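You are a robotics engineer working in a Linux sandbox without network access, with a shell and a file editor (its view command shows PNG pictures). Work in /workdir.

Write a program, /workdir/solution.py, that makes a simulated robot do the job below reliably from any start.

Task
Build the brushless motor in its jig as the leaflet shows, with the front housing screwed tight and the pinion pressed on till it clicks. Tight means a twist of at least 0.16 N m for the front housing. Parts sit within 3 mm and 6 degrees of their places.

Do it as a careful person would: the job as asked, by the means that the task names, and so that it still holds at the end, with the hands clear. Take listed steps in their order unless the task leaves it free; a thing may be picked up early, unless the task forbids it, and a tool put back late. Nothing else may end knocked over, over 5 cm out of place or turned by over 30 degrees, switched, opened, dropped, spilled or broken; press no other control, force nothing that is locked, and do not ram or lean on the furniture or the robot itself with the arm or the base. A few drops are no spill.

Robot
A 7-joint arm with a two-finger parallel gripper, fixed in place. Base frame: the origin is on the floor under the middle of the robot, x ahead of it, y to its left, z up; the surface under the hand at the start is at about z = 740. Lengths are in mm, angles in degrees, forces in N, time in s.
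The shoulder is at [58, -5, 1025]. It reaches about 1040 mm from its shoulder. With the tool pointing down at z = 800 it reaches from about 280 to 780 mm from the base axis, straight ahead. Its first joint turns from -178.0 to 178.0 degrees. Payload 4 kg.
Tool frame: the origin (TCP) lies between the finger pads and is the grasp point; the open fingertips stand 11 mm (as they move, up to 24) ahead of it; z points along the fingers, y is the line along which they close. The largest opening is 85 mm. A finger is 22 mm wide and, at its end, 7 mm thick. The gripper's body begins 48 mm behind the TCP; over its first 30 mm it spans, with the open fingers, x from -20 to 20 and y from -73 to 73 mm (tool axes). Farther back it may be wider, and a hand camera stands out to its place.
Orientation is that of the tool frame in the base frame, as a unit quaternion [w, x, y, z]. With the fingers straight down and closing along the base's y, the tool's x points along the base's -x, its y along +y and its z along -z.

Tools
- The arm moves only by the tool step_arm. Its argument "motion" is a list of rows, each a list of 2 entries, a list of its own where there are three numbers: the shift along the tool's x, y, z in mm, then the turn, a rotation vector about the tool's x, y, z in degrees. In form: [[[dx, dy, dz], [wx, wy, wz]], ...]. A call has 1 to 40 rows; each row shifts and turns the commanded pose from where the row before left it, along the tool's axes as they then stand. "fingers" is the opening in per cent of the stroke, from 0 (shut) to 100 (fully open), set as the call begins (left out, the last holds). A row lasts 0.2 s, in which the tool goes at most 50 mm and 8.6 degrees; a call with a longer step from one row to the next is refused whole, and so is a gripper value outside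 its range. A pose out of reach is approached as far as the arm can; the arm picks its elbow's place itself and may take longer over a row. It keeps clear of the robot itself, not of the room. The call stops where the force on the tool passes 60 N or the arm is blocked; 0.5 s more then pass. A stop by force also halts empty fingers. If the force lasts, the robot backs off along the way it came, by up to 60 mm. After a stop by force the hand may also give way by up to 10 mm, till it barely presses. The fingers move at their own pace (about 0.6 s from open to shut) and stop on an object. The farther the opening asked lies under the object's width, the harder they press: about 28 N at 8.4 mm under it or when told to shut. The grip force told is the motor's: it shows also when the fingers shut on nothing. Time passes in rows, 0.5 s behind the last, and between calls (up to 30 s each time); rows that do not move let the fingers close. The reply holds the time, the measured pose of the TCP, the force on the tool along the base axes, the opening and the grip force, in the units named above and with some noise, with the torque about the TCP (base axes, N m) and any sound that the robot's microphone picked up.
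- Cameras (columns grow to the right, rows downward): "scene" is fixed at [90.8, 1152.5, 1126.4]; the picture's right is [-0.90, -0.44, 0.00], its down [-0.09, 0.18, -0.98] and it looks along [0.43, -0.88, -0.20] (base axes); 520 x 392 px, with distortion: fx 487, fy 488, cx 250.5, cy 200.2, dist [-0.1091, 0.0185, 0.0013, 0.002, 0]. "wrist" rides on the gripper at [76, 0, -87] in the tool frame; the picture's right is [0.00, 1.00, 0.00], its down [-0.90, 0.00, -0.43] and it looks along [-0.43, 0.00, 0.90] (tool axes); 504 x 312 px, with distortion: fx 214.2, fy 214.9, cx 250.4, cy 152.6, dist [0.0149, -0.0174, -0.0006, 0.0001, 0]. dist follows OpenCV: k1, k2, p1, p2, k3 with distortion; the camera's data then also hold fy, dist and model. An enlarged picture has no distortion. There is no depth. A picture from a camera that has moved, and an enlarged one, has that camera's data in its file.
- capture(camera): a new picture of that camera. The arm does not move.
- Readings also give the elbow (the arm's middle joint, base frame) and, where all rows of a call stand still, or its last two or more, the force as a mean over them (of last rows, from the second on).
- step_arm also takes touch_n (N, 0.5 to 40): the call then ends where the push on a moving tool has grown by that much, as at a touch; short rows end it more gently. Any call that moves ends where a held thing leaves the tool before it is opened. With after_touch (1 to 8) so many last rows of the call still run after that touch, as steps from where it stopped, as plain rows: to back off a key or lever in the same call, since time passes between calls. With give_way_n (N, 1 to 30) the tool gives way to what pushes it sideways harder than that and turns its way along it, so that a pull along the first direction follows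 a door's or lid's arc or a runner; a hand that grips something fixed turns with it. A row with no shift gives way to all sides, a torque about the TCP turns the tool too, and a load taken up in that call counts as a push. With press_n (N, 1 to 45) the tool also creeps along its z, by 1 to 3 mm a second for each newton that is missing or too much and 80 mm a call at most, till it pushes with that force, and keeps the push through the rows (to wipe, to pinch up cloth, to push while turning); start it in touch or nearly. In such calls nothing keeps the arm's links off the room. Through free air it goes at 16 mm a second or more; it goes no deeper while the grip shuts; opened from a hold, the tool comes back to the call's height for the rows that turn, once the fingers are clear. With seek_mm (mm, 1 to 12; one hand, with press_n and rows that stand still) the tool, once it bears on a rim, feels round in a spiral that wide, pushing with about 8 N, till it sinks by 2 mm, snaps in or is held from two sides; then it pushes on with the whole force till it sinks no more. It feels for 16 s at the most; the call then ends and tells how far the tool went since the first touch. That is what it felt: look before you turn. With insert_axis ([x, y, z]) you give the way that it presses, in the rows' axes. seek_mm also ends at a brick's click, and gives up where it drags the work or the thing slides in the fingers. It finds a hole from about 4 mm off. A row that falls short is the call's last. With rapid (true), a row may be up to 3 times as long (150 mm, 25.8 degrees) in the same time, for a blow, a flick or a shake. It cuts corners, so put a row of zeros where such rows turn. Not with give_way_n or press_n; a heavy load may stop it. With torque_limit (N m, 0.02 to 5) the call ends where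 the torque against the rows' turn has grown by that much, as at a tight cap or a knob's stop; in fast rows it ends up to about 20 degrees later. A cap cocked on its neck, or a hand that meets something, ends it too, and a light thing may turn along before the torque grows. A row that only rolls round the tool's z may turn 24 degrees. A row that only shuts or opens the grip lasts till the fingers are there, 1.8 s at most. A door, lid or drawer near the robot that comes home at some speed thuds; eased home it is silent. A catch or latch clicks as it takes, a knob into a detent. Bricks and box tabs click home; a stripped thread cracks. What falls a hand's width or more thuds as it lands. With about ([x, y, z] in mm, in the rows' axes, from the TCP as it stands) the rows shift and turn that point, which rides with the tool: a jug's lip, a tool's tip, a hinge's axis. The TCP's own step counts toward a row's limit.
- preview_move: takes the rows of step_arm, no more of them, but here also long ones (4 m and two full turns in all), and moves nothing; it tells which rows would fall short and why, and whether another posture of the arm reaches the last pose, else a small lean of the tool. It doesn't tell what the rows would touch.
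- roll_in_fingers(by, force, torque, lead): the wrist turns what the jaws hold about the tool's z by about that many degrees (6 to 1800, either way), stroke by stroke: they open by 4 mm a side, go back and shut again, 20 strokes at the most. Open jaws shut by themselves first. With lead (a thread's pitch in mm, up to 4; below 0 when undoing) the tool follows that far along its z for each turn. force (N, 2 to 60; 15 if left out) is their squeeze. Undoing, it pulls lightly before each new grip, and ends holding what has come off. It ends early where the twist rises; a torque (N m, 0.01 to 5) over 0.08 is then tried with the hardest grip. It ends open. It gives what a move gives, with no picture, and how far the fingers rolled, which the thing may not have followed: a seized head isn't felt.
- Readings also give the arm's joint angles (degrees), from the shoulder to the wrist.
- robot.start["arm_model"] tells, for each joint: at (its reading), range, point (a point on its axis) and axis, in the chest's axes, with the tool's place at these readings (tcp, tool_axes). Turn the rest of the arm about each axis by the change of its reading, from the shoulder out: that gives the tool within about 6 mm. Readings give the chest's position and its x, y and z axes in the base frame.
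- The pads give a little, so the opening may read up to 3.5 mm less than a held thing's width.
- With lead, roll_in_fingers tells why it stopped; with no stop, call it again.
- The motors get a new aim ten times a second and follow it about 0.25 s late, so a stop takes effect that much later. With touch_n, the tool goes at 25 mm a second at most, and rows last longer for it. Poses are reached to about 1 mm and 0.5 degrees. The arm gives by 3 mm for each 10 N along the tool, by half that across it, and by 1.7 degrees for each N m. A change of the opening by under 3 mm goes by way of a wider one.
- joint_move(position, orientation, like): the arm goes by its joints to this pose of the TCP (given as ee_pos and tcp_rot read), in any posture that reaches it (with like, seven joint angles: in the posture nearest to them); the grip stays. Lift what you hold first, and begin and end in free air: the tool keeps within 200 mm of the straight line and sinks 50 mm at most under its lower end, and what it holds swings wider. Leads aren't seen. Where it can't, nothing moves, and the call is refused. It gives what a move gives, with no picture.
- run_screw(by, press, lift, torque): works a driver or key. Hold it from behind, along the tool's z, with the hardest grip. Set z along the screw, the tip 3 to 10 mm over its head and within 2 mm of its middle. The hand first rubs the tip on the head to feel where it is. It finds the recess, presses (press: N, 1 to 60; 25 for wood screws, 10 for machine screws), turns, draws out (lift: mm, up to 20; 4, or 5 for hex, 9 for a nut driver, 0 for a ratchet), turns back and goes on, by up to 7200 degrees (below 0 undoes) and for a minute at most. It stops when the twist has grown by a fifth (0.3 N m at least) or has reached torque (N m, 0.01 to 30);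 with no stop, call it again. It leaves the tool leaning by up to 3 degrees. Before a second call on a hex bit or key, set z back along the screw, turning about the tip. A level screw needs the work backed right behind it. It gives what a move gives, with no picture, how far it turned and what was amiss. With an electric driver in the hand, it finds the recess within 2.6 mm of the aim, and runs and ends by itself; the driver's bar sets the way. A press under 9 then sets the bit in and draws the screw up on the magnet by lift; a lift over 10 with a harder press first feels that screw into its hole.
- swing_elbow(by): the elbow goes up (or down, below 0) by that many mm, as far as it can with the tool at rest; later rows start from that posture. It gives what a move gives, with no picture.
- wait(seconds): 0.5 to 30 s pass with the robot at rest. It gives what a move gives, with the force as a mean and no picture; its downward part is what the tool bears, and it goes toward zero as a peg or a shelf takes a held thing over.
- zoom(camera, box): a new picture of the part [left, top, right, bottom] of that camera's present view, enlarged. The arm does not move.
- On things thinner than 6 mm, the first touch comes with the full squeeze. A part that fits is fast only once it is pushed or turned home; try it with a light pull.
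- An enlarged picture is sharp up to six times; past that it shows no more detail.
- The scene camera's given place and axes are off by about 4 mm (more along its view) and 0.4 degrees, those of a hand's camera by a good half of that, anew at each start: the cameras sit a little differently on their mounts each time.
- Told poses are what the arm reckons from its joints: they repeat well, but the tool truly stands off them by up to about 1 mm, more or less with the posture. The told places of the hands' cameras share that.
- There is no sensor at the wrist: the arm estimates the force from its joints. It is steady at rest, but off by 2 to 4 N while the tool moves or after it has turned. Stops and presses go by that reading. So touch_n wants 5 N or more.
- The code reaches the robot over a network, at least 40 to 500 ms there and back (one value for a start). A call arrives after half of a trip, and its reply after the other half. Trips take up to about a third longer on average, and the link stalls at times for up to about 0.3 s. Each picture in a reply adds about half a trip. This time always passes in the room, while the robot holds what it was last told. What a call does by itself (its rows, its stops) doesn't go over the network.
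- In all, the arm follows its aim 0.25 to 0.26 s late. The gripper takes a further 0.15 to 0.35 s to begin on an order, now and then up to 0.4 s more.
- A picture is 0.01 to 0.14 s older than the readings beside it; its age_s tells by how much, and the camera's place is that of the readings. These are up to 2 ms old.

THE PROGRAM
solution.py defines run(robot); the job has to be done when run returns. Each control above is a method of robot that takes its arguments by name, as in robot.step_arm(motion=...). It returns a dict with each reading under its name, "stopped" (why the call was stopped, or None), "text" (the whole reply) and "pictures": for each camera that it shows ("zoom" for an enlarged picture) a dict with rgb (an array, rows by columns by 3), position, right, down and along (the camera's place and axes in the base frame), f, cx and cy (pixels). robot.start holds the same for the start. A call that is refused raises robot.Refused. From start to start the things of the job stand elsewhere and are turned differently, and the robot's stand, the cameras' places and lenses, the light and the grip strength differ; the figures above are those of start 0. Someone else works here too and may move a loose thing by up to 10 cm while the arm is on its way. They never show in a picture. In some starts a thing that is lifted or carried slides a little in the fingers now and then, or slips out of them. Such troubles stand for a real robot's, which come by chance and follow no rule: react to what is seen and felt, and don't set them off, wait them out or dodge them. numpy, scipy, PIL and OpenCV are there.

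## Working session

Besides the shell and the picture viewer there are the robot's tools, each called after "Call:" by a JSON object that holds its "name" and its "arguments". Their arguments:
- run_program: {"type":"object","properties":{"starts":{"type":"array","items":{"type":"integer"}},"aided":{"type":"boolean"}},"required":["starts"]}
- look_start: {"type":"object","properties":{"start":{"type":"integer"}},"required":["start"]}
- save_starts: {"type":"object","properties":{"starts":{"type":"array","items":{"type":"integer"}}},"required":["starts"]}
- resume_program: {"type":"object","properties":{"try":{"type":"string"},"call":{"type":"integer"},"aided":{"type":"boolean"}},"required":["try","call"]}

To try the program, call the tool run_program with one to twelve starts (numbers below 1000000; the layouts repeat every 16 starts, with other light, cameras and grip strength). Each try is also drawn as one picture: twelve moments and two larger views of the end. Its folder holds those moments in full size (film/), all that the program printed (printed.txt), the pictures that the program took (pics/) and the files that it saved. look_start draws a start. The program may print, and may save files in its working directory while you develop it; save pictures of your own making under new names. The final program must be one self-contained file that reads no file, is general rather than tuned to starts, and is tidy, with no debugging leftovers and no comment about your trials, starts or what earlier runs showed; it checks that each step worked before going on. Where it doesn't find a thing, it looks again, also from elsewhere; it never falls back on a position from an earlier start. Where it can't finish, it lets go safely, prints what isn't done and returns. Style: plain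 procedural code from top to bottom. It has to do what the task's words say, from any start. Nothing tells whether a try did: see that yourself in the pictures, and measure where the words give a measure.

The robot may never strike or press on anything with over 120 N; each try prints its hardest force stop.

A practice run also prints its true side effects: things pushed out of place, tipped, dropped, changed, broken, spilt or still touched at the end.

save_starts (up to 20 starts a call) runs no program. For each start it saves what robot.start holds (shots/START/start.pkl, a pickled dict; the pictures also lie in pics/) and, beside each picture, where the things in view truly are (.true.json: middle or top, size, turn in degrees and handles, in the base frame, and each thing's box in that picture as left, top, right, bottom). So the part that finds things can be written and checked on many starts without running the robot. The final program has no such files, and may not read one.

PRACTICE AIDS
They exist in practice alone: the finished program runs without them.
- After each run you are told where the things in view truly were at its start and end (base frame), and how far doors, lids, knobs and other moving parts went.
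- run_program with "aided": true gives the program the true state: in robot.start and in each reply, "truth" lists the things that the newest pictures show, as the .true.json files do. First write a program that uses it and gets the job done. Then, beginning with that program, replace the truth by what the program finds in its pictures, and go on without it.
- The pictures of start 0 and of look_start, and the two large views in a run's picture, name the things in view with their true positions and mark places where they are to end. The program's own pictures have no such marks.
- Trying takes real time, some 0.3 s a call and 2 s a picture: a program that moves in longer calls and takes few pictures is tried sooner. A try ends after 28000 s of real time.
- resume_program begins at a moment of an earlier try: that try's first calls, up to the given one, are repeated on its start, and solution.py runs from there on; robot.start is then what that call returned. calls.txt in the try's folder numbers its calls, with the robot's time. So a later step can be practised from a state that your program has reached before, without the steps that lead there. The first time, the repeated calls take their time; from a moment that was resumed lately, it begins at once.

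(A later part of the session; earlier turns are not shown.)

View /workdir/pics/a.png

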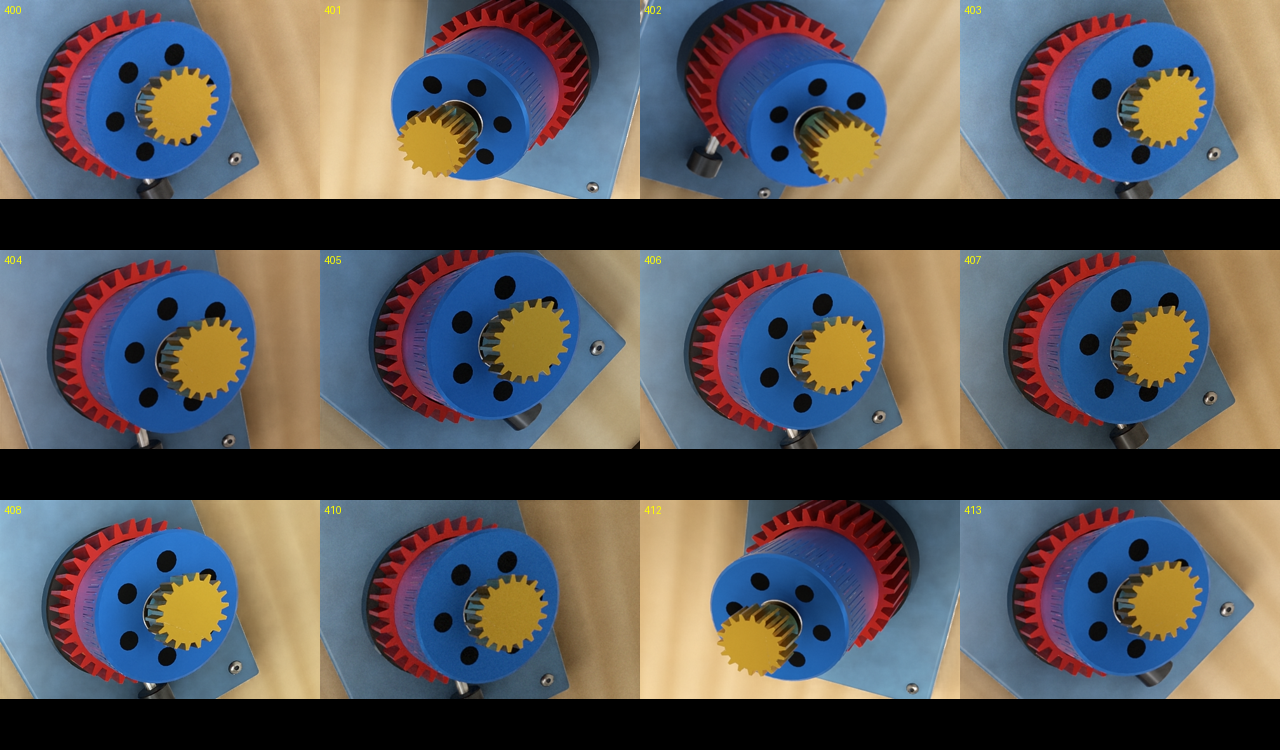

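Call:
{"name": "run_program", "arguments": {"starts": [409,411,414,415,5002,6003,7018,8012,9005,12006,40004,777777]}}

```text
start 409: the program ran to its end; ended at 663 s after 350 calls; force stops 0; side effects: none; picture: runs/033_start409/film.png
truly, at the start (base frame, mm): sensor disc middle [691.0, 51.0, 748.0], turned -118.0 degrees; stator middle [421.0, 90.0, 762.0], turned -128.0 degrees; rotor middle [648.0, -198.0, 777.0], turned -59.0 degrees; cooling fan middle [545.0, -130.0, 761.0], turned -90.0 degrees; heat sink middle [652.0, 460.0, 753.0], turned -116.0 degrees; front housing middle [637.0, -55.0, 776.0], turned -90.0 degrees; brass pinion middle [643.0, -114.0, 756.0], turned 33.0 degrees; rotor board middle [595.0, -90.0, 751.0], turned -90.0 degrees; motor jig middle [595.0, 120.0, 765.0], turned -90.0 degrees
truly, at the end (base frame, mm): heat sink middle [595.0, 120.0, 790.0], turned -141.0 degrees; front housing middle [595.0, 120.0, 812.0], turned -71.0 degrees; brass pinion middle [595.0, 121.0, 852.0], turned 57.0 degrees; motor jig middle [595.0, 120.0, 765.0], turned -90.0 degrees; rotor board middle [595.0, -90.0, 751.0], turned -90.0 degrees; stator board middle [617.0, 342.0, 744.0], turned -99.0 degrees; motor leaflet middle [846.0, 101.0, 873.0], turned -91.0 degrees
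the sensor disc is in place
the stator is in place
the rotor is in place
the cooling fan is in place
turning the front housing with up to 0.22 N m: the twist at the wrist rose to the torque asked for
the front housing is in place
the heat sink is in place
the pinion has clicked
the pinion is in place

start 411: the program ran to its end; ended at 614 s after 344 calls; force stops 0; side effects: none; picture: runs/033_start411/film.png
truly, at the start (base frame, mm): sensor disc middle [601.0, 220.0, 756.0], turned 113.0 degrees; stator middle [743.0, 38.0, 762.0], turned 22.0 degrees; rotor middle [541.0, -287.0, 777.0], turned 103.0 degrees; cooling fan middle [595.0, -230.0, 761.0], turned -90.0 degrees; heat sink middle [621.0, 142.0, 761.0], turned -70.0 degrees; front housing middle [699.0, -133.0, 776.0], turned -154.0 degrees; brass pinion middle [680.0, -238.0, 756.0], turned -90.0 degrees; rotor board middle [645.0, -190.0, 751.0], turned -90.0 degrees
truly, at the end (base frame, mm): heat sink middle [645.0, 20.0, 790.0], turned -82.0 degrees; front housing middle [645.0, 20.0, 812.0], turned -140.0 degrees; brass pinion middle [645.0, 20.0, 852.0], turned -67.0 degrees; motor jig middle [645.0, 20.0, 765.0], turned -90.0 degrees; rotor board middle [645.0, -190.0, 751.0], turned -90.0 degrees; stator board middle [645.0, 230.0, 744.0], turned -90.0 degrees; motor leaflet middle [914.0, -10.0, 873.0], turned -90.0 degrees
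the sensor disc is in place
the stator is in place
the rotor is in place
the cooling fan is in place
turning the front housing with up to 0.22 N m: the twist at the wrist rose to the torque asked for
the front housing is in place
the heat sink is in place
the pinion has clicked
the pinion is in place

start 414: the program ran to its end; ended at 697 s after 409 calls; force stops 0; side effects: none; picture: runs/033_start414/film.png
truly, at the start (base frame, mm): sensor disc middle [608.0, 423.0, 748.0], turned -152.0 degrees; stator middle [559.0, 77.0, 762.0], turned 144.0 degrees; rotor middle [595.0, -59.0, 785.0], turned 146.0 degrees; cooling fan middle [634.0, -133.0, 761.0], turned -88.0 degrees; heat sink middle [547.0, 296.0, 753.0], turned -94.0 degrees; front housing middle [703.0, -25.0, 776.0], turned -44.0 degrees; brass pinion middle [703.0, -157.0, 756.0], turned -20.0 degrees
truly, at the end (base frame, mm): heat sink middle [695.0, 121.0, 790.0], turned -114.0 degrees; front housing middle [695.0, 120.0, 812.0], turned -31.0 degrees; brass pinion middle [695.0, 120.0, 852.0], turned 6.0 degrees; motor jig middle [695.0, 120.0, 765.0], turned -90.0 degrees; rotor board middle [683.0, -92.0, 751.0], turned -88.0 degrees; stator board middle [729.0, 316.0, 744.0], turned -83.0 degrees; motor leaflet middle [961.0, 185.0, 873.0], turned -93.0 degrees
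the sensor disc is in place
the stator is no longer where it was; looking again
the stator is in place
the rotor is in place
the cooling fan is in place
turning the front housing with up to 0.22 N m: the twist at the wrist rose to the torque asked for
the front housing is in place
the heat sink is in place
the pinion has clicked
the pinion is in place

start 415: the program ran to its end; ended at 582 s after 359 calls; force stops 0; side effects: none; picture: runs/033_start415/film.png
truly, at the start (base frame, mm): sensor disc middle [708.0, 233.0, 756.0], turned 91.0 degrees; stator middle [545.0, 69.0, 762.0], turned -173.0 degrees; rotor middle [608.0, -154.0, 785.0], turned 39.0 degrees; cooling fan middle [589.0, -279.0, 761.0], turned -90.0 degrees; heat sink middle [491.0, 215.0, 753.0], turned -138.0 degrees; front housing middle [672.0, -155.0, 776.0], turned -179.0 degrees; brass pinion middle [670.0, -306.0, 756.0], turned -23.0 degrees
truly, at the end (base frame, mm): heat sink middle [645.0, -29.0, 790.0], turned -169.0 degrees; front housing middle [645.0, -30.0, 812.0], turned -168.0 degrees; brass pinion middle [645.0, -29.0, 852.0], turned 0.0 degrees; motor jig middle [645.0, -30.0, 765.0], turned -90.0 degrees; rotor board middle [639.0, -239.0, 751.0], turned -90.0 degrees; stator board middle [661.0, 197.0, 744.0], turned -95.0 degrees; motor leaflet middle [902.0, -30.0, 873.0], turned -91.0 degrees
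the sensor disc is in place
the stator is in place
the rotor is in place
the cooling fan is in place
turning the front housing with up to 0.22 N m: the twist at the wrist rose to the torque asked for
the front housing is in place
the heat sink is in place
the pinion has clicked
the pinion is in place

start 5002: the program ran to its end; ended at 765 s after 371 calls; force stops 0; side effects: none; picture: runs/033_start5002/film.png
truly, at the start (base frame, mm): sensor disc middle [704.0, 350.0, 753.0], turned -13.0 degrees; stator middle [491.0, 471.0, 762.0], turned 87.0 degrees; rotor middle [730.0, -93.0, 777.0], turned -1.0 degrees; cooling fan middle [543.0, -126.0, 761.0], turned -87.0 degrees; heat sink middle [415.0, 203.0, 753.0], turned -169.0 degrees; front housing middle [632.0, 51.0, 763.0], turned 176.0 degrees; brass pinion middle [628.0, -130.0, 756.0], turned -87.0 degrees; stator board middle [599.0, 361.0, 744.0], turned -80.0 degrees; motor jig middle [595.0, 170.0, 765.0], turned -90.0 degrees
truly, at the end (base frame, mm): heat sink middle [595.0, 170.0, 790.0], turned -179.0 degrees; front housing middle [595.0, 170.0, 812.0], turned -70.0 degrees; brass pinion middle [595.0, 170.0, 852.0], turned -57.0 degrees; motor jig middle [595.0, 170.0, 765.0], turned -90.0 degrees; rotor board middle [591.0, -84.0, 751.0], turned -87.0 degrees; stator board middle [599.0, 361.0, 744.0], turned -80.0 degrees; motor leaflet middle [851.0, 180.0, 873.0], turned -93.0 degrees
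the sensor disc is in place
the stator is in place
the rotor is in place
the cooling fan is in place
turning the front housing with up to 0.22 N m: the twist at the wrist rose to the torque asked for
the front housing is in place
the heat sink is in place
the pinion has clicked
the pinion is in place

start 6003: the program ran to its end; ended at 803 s after 424 calls; force stops 0; side effects: none; picture: runs/033_start6003/film.png
truly, at the start (base frame, mm): sensor disc middle [633.0, 367.0, 756.0], turned -112.0 degrees; stator middle [431.0, 241.0, 762.0], turned 73.0 degrees; rotor middle [444.0, -139.0, 750.0], turned 99.0 degrees; cooling fan middle [552.0, -217.0, 761.0], turned -79.0 degrees; heat sink middle [554.0, 237.0, 761.0], turned -73.0 degrees; front housing middle [628.0, -126.0, 776.0], turned -79.0 degrees; brass pinion middle [619.0, -187.0, 756.0], turned 161.0 degrees; rotor board middle [593.0, -168.0, 751.0], turned -79.0 degrees
truly, at the end (base frame, mm): heat sink middle [595.0, 70.0, 790.0], turned -92.0 degrees; front housing middle [595.0, 70.0, 812.0], turned -59.0 degrees; brass pinion middle [595.0, 70.0, 852.0], turned -173.0 degrees; motor jig middle [595.0, 70.0, 765.0], turned -90.0 degrees; stator board middle [595.0, 280.0, 744.0], turned -90.0 degrees; rotor board middle [593.0, -168.0, 751.0], turned -79.0 degrees; motor leaflet middle [850.0, 72.0, 873.0], turned -88.0 degrees
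the sensor disc is in place
the stator is in place
the rotor is in place
the cooling fan is in place
the front housing is no longer where it was; looking again
turning the front housing with up to 0.22 N m: the twist at the wrist rose to the torque asked for
the front housing is in place
the heat sink is in place
the pinion has clicked
the pinion is in place

start 7018: the program ran to its end; ended at 827 s after 375 calls; force stops 0; side effects: none; picture: runs/033_start7018/film.png
truly, at the start (base frame, mm): sensor disc middle [704.0, 350.0, 753.0], turned -13.0 degrees; stator middle [491.0, 471.0, 762.0], turned 87.0 degrees; rotor middle [730.0, -93.0, 777.0], turned -1.0 degrees; cooling fan middle [543.0, -126.0, 761.0], turned -87.0 degrees; heat sink middle [415.0, 203.0, 753.0], turned -169.0 degrees; front housing middle [632.0, 51.0, 763.0], turned 176.0 degrees; brass pinion middle [628.0, -130.0, 756.0], turned -87.0 degrees; motor jig middle [595.0, 170.0, 765.0], turned -90.0 degrees; rotor board middle [591.0, -84.0, 751.0], turned -87.0 degrees
truly, at the end (base frame, mm): heat sink middle [595.0, 170.0, 790.0], turned 180.0 degrees; front housing middle [595.0, 170.0, 812.0], turned -60.0 degrees; brass pinion middle [595.0, 170.0, 852.0], turned -57.0 degrees; motor jig middle [595.0, 170.0, 765.0], turned -90.0 degrees; rotor board middle [591.0, -84.0, 751.0], turned -87.0 degrees; stator board middle [599.0, 361.0, 744.0], turned -80.0 degrees; motor leaflet middle [851.0, 180.0, 873.0], turned -93.0 degrees
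the sensor disc is in place
the stator is in place
the rotor is in place
the cooling fan is in place
turning the front housing with up to 0.22 N m: the twist at the wrist rose to the torque asked for
the front housing is in place
the heat sink is in place
the pinion has clicked
the pinion is in place

start 8012: the program ran to its end; ended at 697 s after 415 calls; force stops 0; side effects: none; picture: runs/033_start8012/film.png
truly, at the start (base frame, mm): sensor disc middle [550.0, 366.0, 756.0], turned 97.0 degrees; stator middle [697.0, 143.0, 762.0], turned 179.0 degrees; rotor middle [589.0, -178.0, 777.0], turned -131.0 degrees; cooling fan middle [516.0, -57.0, 761.0], turned -99.0 degrees; heat sink middle [707.0, 476.0, 759.0], turned 43.0 degrees; front housing middle [614.0, -26.0, 776.0], turned -24.0 degrees; brass pinion middle [599.0, -78.0, 756.0], turned -99.0 degrees
truly, at the end (base frame, mm): heat sink middle [595.0, 170.0, 790.0], turned -15.0 degrees; front housing middle [595.0, 170.0, 812.0], turned -2.0 degrees; brass pinion middle [595.0, 170.0, 852.0], turned -72.0 degrees; motor jig middle [595.0, 170.0, 765.0], turned -90.0 degrees; rotor board middle [572.0, -25.0, 751.0], turned -99.0 degrees; stator board middle [621.0, 396.0, 744.0], turned -82.0 degrees; motor leaflet middle [856.0, 171.0, 873.0], turned -91.0 degrees
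the sensor disc is no longer where it was; looking again
the sensor disc is in place
the stator is in place
the rotor is in place
the cooling fan is in place
turning the front housing with up to 0.22 N m: the twist at the wrist rose to the torque asked for
the front housing is in place
the heat sink is in place
the pinion has clicked
the pinion is in place

start 9005: the program ran to its end; ended at 755 s after 395 calls; force stops 0; side effects: none; picture: runs/033_start9005/film.png
truly, at the start (base frame, mm): sensor disc middle [505.0, -562.0, 748.0], turned -70.0 degrees; stator middle [408.0, -256.0, 762.0], turned 117.0 degrees; rotor middle [152.0, -527.0, 777.0], turned -100.0 degrees; cooling fan middle [203.0, -650.0, 761.0], turned -131.0 degrees; heat sink middle [638.0, -403.0, 761.0], turned -175.0 degrees; front housing middle [332.0, -618.0, 776.0], turned -6.0 degrees; brass pinion middle [234.0, -716.0, 756.0], turned -90.0 degrees; stator board middle [585.0, -330.0, 744.0], turned -134.0 degrees; motor jig middle [435.0, -477.0, 765.0], turned -135.0 degrees
truly, at the end (base frame, mm): heat sink middle [435.0, -477.0, 790.0], turned -94.0 degrees; front housing middle [435.0, -477.0, 812.0], turned 8.0 degrees; brass pinion middle [435.0, -478.0, 852.0], turned -57.0 degrees; motor jig middle [435.0, -477.0, 765.0], turned -135.0 degrees; stator board middle [585.0, -330.0, 744.0], turned -134.0 degrees; rotor board middle [267.0, -653.0, 751.0], turned -131.0 degrees; motor leaflet middle [611.0, -675.0, 873.0], turned -136.0 degrees
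the sensor disc is in place
the stator slipped out of the fingers; looking again
the stator is in place
the rotor is in place
the cooling fan is in place
turning the front housing with up to 0.22 N m: the twist at the wrist rose to the torque asked for
the front housing is in place
the heat sink slipped out of the fingers; looking again
the heat sink is in place
the pinion has clicked
the pinion is in place

start 12006: the program ran to its end; ended at 870 s after 433 calls; force stops 0; side effects: none; picture: runs/033_start12006/film.png
truly, at the start (base frame, mm): sensor disc middle [695.0, 254.0, 753.0], turned 177.0 degrees; stator middle [512.0, 303.0, 770.0], turned 57.0 degrees; rotor middle [703.0, -20.0, 777.0], turned 101.0 degrees; cooling fan middle [533.0, -123.0, 761.0], turned -82.0 degrees; heat sink middle [444.0, 447.0, 753.0], turned 51.0 degrees; front housing middle [613.0, -35.0, 776.0], turned -82.0 degrees; brass pinion middle [615.0, -86.0, 756.0], turned 81.0 degrees; motor jig middle [595.0, 120.0, 765.0], turned -90.0 degrees; stator board middle [595.0, 330.0, 744.0], turned -90.0 degrees; rotor board middle [577.0, -76.0, 751.0], turned -82.0 degrees
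truly, at the end (base frame, mm): heat sink middle [595.0, 121.0, 790.0], turned 20.0 degrees; front housing middle [595.0, 120.0, 812.0], turned -65.0 degrees; brass pinion middle [595.0, 120.0, 852.0], turned 116.0 degrees; motor jig middle [595.0, 120.0, 765.0], turned -90.0 degrees; rotor board middle [577.0, -76.0, 751.0], turned -82.0 degrees; stator board middle [595.0, 330.0, 744.0], turned -90.0 degrees; motor leaflet middle [848.0, 205.0, 873.0], turned -88.0 degrees
the sensor disc is in place
the stator is in place
the rotor slipped out of the fingers; looking again
the rotor is in place
the cooling fan is in place
turning the front housing with up to 0.22 N m: the twist at the wrist rose to the torque asked for
the front housing is in place
the heat sink is in place
the pinion has clicked
the pinion is in place

start 40004: the program ran to its end; ended at 585 s after 356 calls; force stops 0; side effects: none; picture: runs/033_start40004/film.png
truly, at the start (base frame, mm): sensor disc middle [700.0, 244.0, 748.0], turned 40.0 degrees; stator middle [686.0, 464.0, 770.0], turned -103.0 degrees; rotor middle [453.0, 360.0, 777.0], turned 95.0 degrees; cooling fan middle [547.0, -53.0, 761.0], turned -87.0 degrees; heat sink middle [347.0, 376.0, 753.0], turned 59.0 degrees; front housing middle [637.0, 43.0, 776.0], turned -106.0 degrees; brass pinion middle [632.0, -56.0, 756.0], turned -87.0 degrees
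truly, at the end (base frame, mm): heat sink middle [595.0, 220.0, 790.0], turned 29.0 degrees; front housing middle [595.0, 220.0, 812.0], turned -88.0 degrees; brass pinion middle [595.0, 220.0, 852.0], turned -59.0 degrees; motor jig middle [595.0, 220.0, 765.0], turned -90.0 degrees; rotor board middle [594.0, -10.0, 751.0], turned -87.0 degrees; stator board middle [612.0, 437.0, 744.0], turned -88.0 degrees; motor leaflet middle [858.0, 237.0, 873.0], turned -89.0 degrees
the sensor disc is in place
the stator is in place
the rotor is in place
the cooling fan is in place
turning the front housing with up to 0.22 N m: the twist at the wrist rose to the torque asked for
the front housing is in place
the heat sink is in place
the pinion has clicked
the pinion is in place

start 777777: the program ran to its end; ended at 675 s after 321 calls; force stops 0; side effects: none; picture: runs/033_start777777/film.png
truly, at the start (base frame, mm): sensor disc middle [580.0, 360.0, 756.0], turned 16.0 degrees; stator middle [453.0, 334.0, 762.0], turned -130.0 degrees; rotor middle [499.0, 197.0, 777.0], turned -117.0 degrees; cooling fan middle [523.0, -55.0, 761.0], turned -90.0 degrees; heat sink middle [665.0, 396.0, 761.0], turned 78.0 degrees; front housing middle [606.0, 6.0, 776.0], turned -4.0 degrees; brass pinion middle [608.0, -63.0, 756.0], turned -90.0 degrees; rotor board middle [573.0, -15.0, 751.0], turned -90.0 degrees; motor jig middle [595.0, 170.0, 765.0], turned -90.0 degrees
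truly, at the end (base frame, mm): heat sink middle [595.0, 170.0, 790.0], turned 61.0 degrees; front housing middle [595.0, 170.0, 812.0], turned 14.0 degrees; brass pinion middle [595.0, 170.0, 852.0], turned -67.0 degrees; motor jig middle [595.0, 170.0, 765.0], turned -90.0 degrees; rotor board middle [573.0, -15.0, 751.0], turned -90.0 degrees; stator board middle [595.0, 380.0, 744.0], turned -90.0 degrees; motor leaflet middle [847.0, 153.0, 873.0], turned -95.0 degrees
the sensor disc is in place
the stator is in place
the rotor is in place
the cooling fan is in place
turning the front housing with up to 0.22 N m: the twist at the wrist rose to the torque asked for
the front housing is in place
the heat sink is in place
the pinion has clicked
the pinion is in place
```

```bash
cd /workdir && md5sum solution.py runs/032_start400/solution.py runs/033_start777777/solution.py && echo "slips:" && grep -c "slipped out" runs/03[23]_*/printed.txt | grep -v ":0" ; echo "moved:"; grep -l "no longer where" runs/03[23]_*/printed.txt; echo "all lines:"; cat runs/03[23]_*/printed.txt | sort | uniq -c; rm -f pics/a.png && OMP_NUM_THREADS=1 python3 - <<'E'
import glob
from PIL import Image, ImageDraw
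ds=sorted(glob.glob('runs/033_*'))
W,H=320,200
M=Image.new('RGB',(4*W,3*H))
for k,d in enumerate(ds):
    f=sorted(glob.glob(d+'/pics/*zoom*.png'))[-1]
    im=Image.open(f).convert('RGB'); im.thumbnail((W,H))
    ImageDraw.Draw(im).text((4,4),d.split('start')[1],fill=(255,255,0))
    M.paste(im,((k%4)*W,(k//4)*H))
M.save('pics/a.png')
E
```

```text
9c73b7a4f5f9d47fc2d222d9d9bea365  solution.py
9c73b7a4f5f9d47fc2d222d9d9bea365  runs/032_start400/solution.py
9c73b7a4f5f9d47fc2d222d9d9bea365  runs/033_start777777/solution.py
slips:
runs/032_start401/printed.txt:1
runs/032_start402/printed.txt:3
runs/032_start403/printed.txt:1
runs/032_start412/printed.txt:1
runs/032_start413/printed.txt:3
runs/033_start12006/printed.txt:1
runs/033_start9005/printed.txt:2
moved:
runs/032_start404/printed.txt
runs/033_start414/printed.txt
runs/033_start6003/printed.txt
runs/033_start8012/printed.txt
all lines:
     24 the cooling fan is in place
     24 the front housing is in place
      1 the front housing is no longer where it was; looking again
      2 the front housing slipped out of the fingers; looking again
     24 the heat sink is in place
      2 the heat sink slipped out of the fingers; looking again
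     24 the pinion has clicked
     24 the pinion is in place
     24 the rotor is in place
      4 the rotor slipped out of the fingers; looking again
     24 the sensor disc is in place
      2 the sensor disc is no longer where it was; looking again
     24 the stator is in place
      1 the stator is no longer where it was; looking again
      4 the stator slipped out of the fingers; looking again
     24 turning the front housing with up to 0.22 N m: the twist at the wrist rose to the torque asked for
```

View /workdir/pics/a.png

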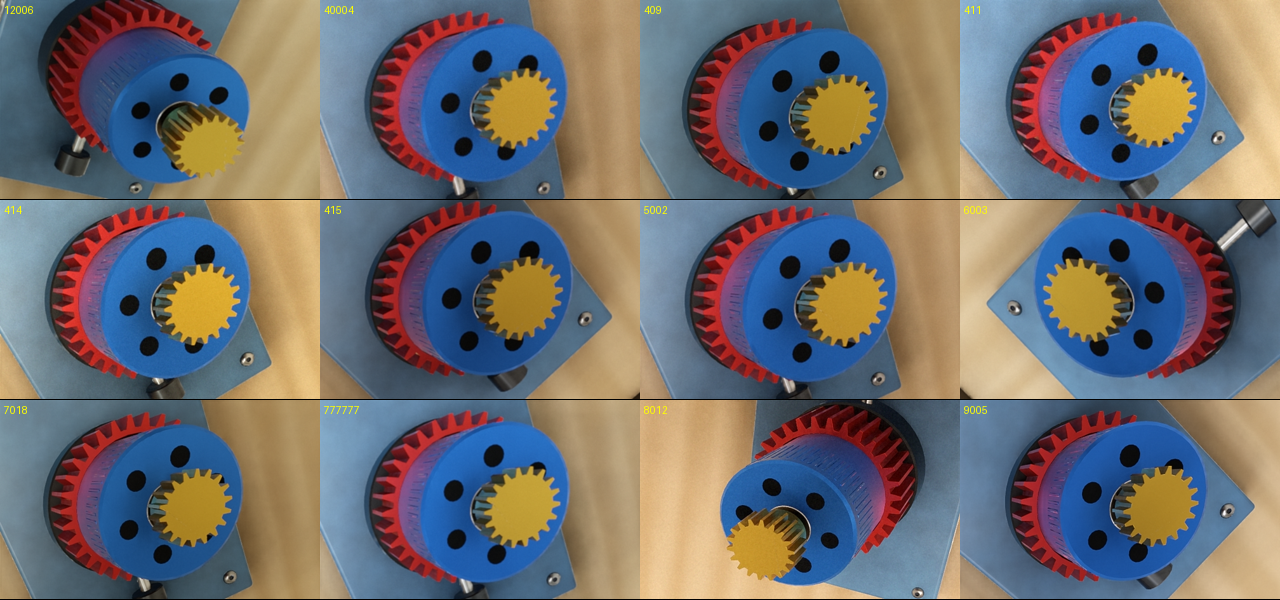

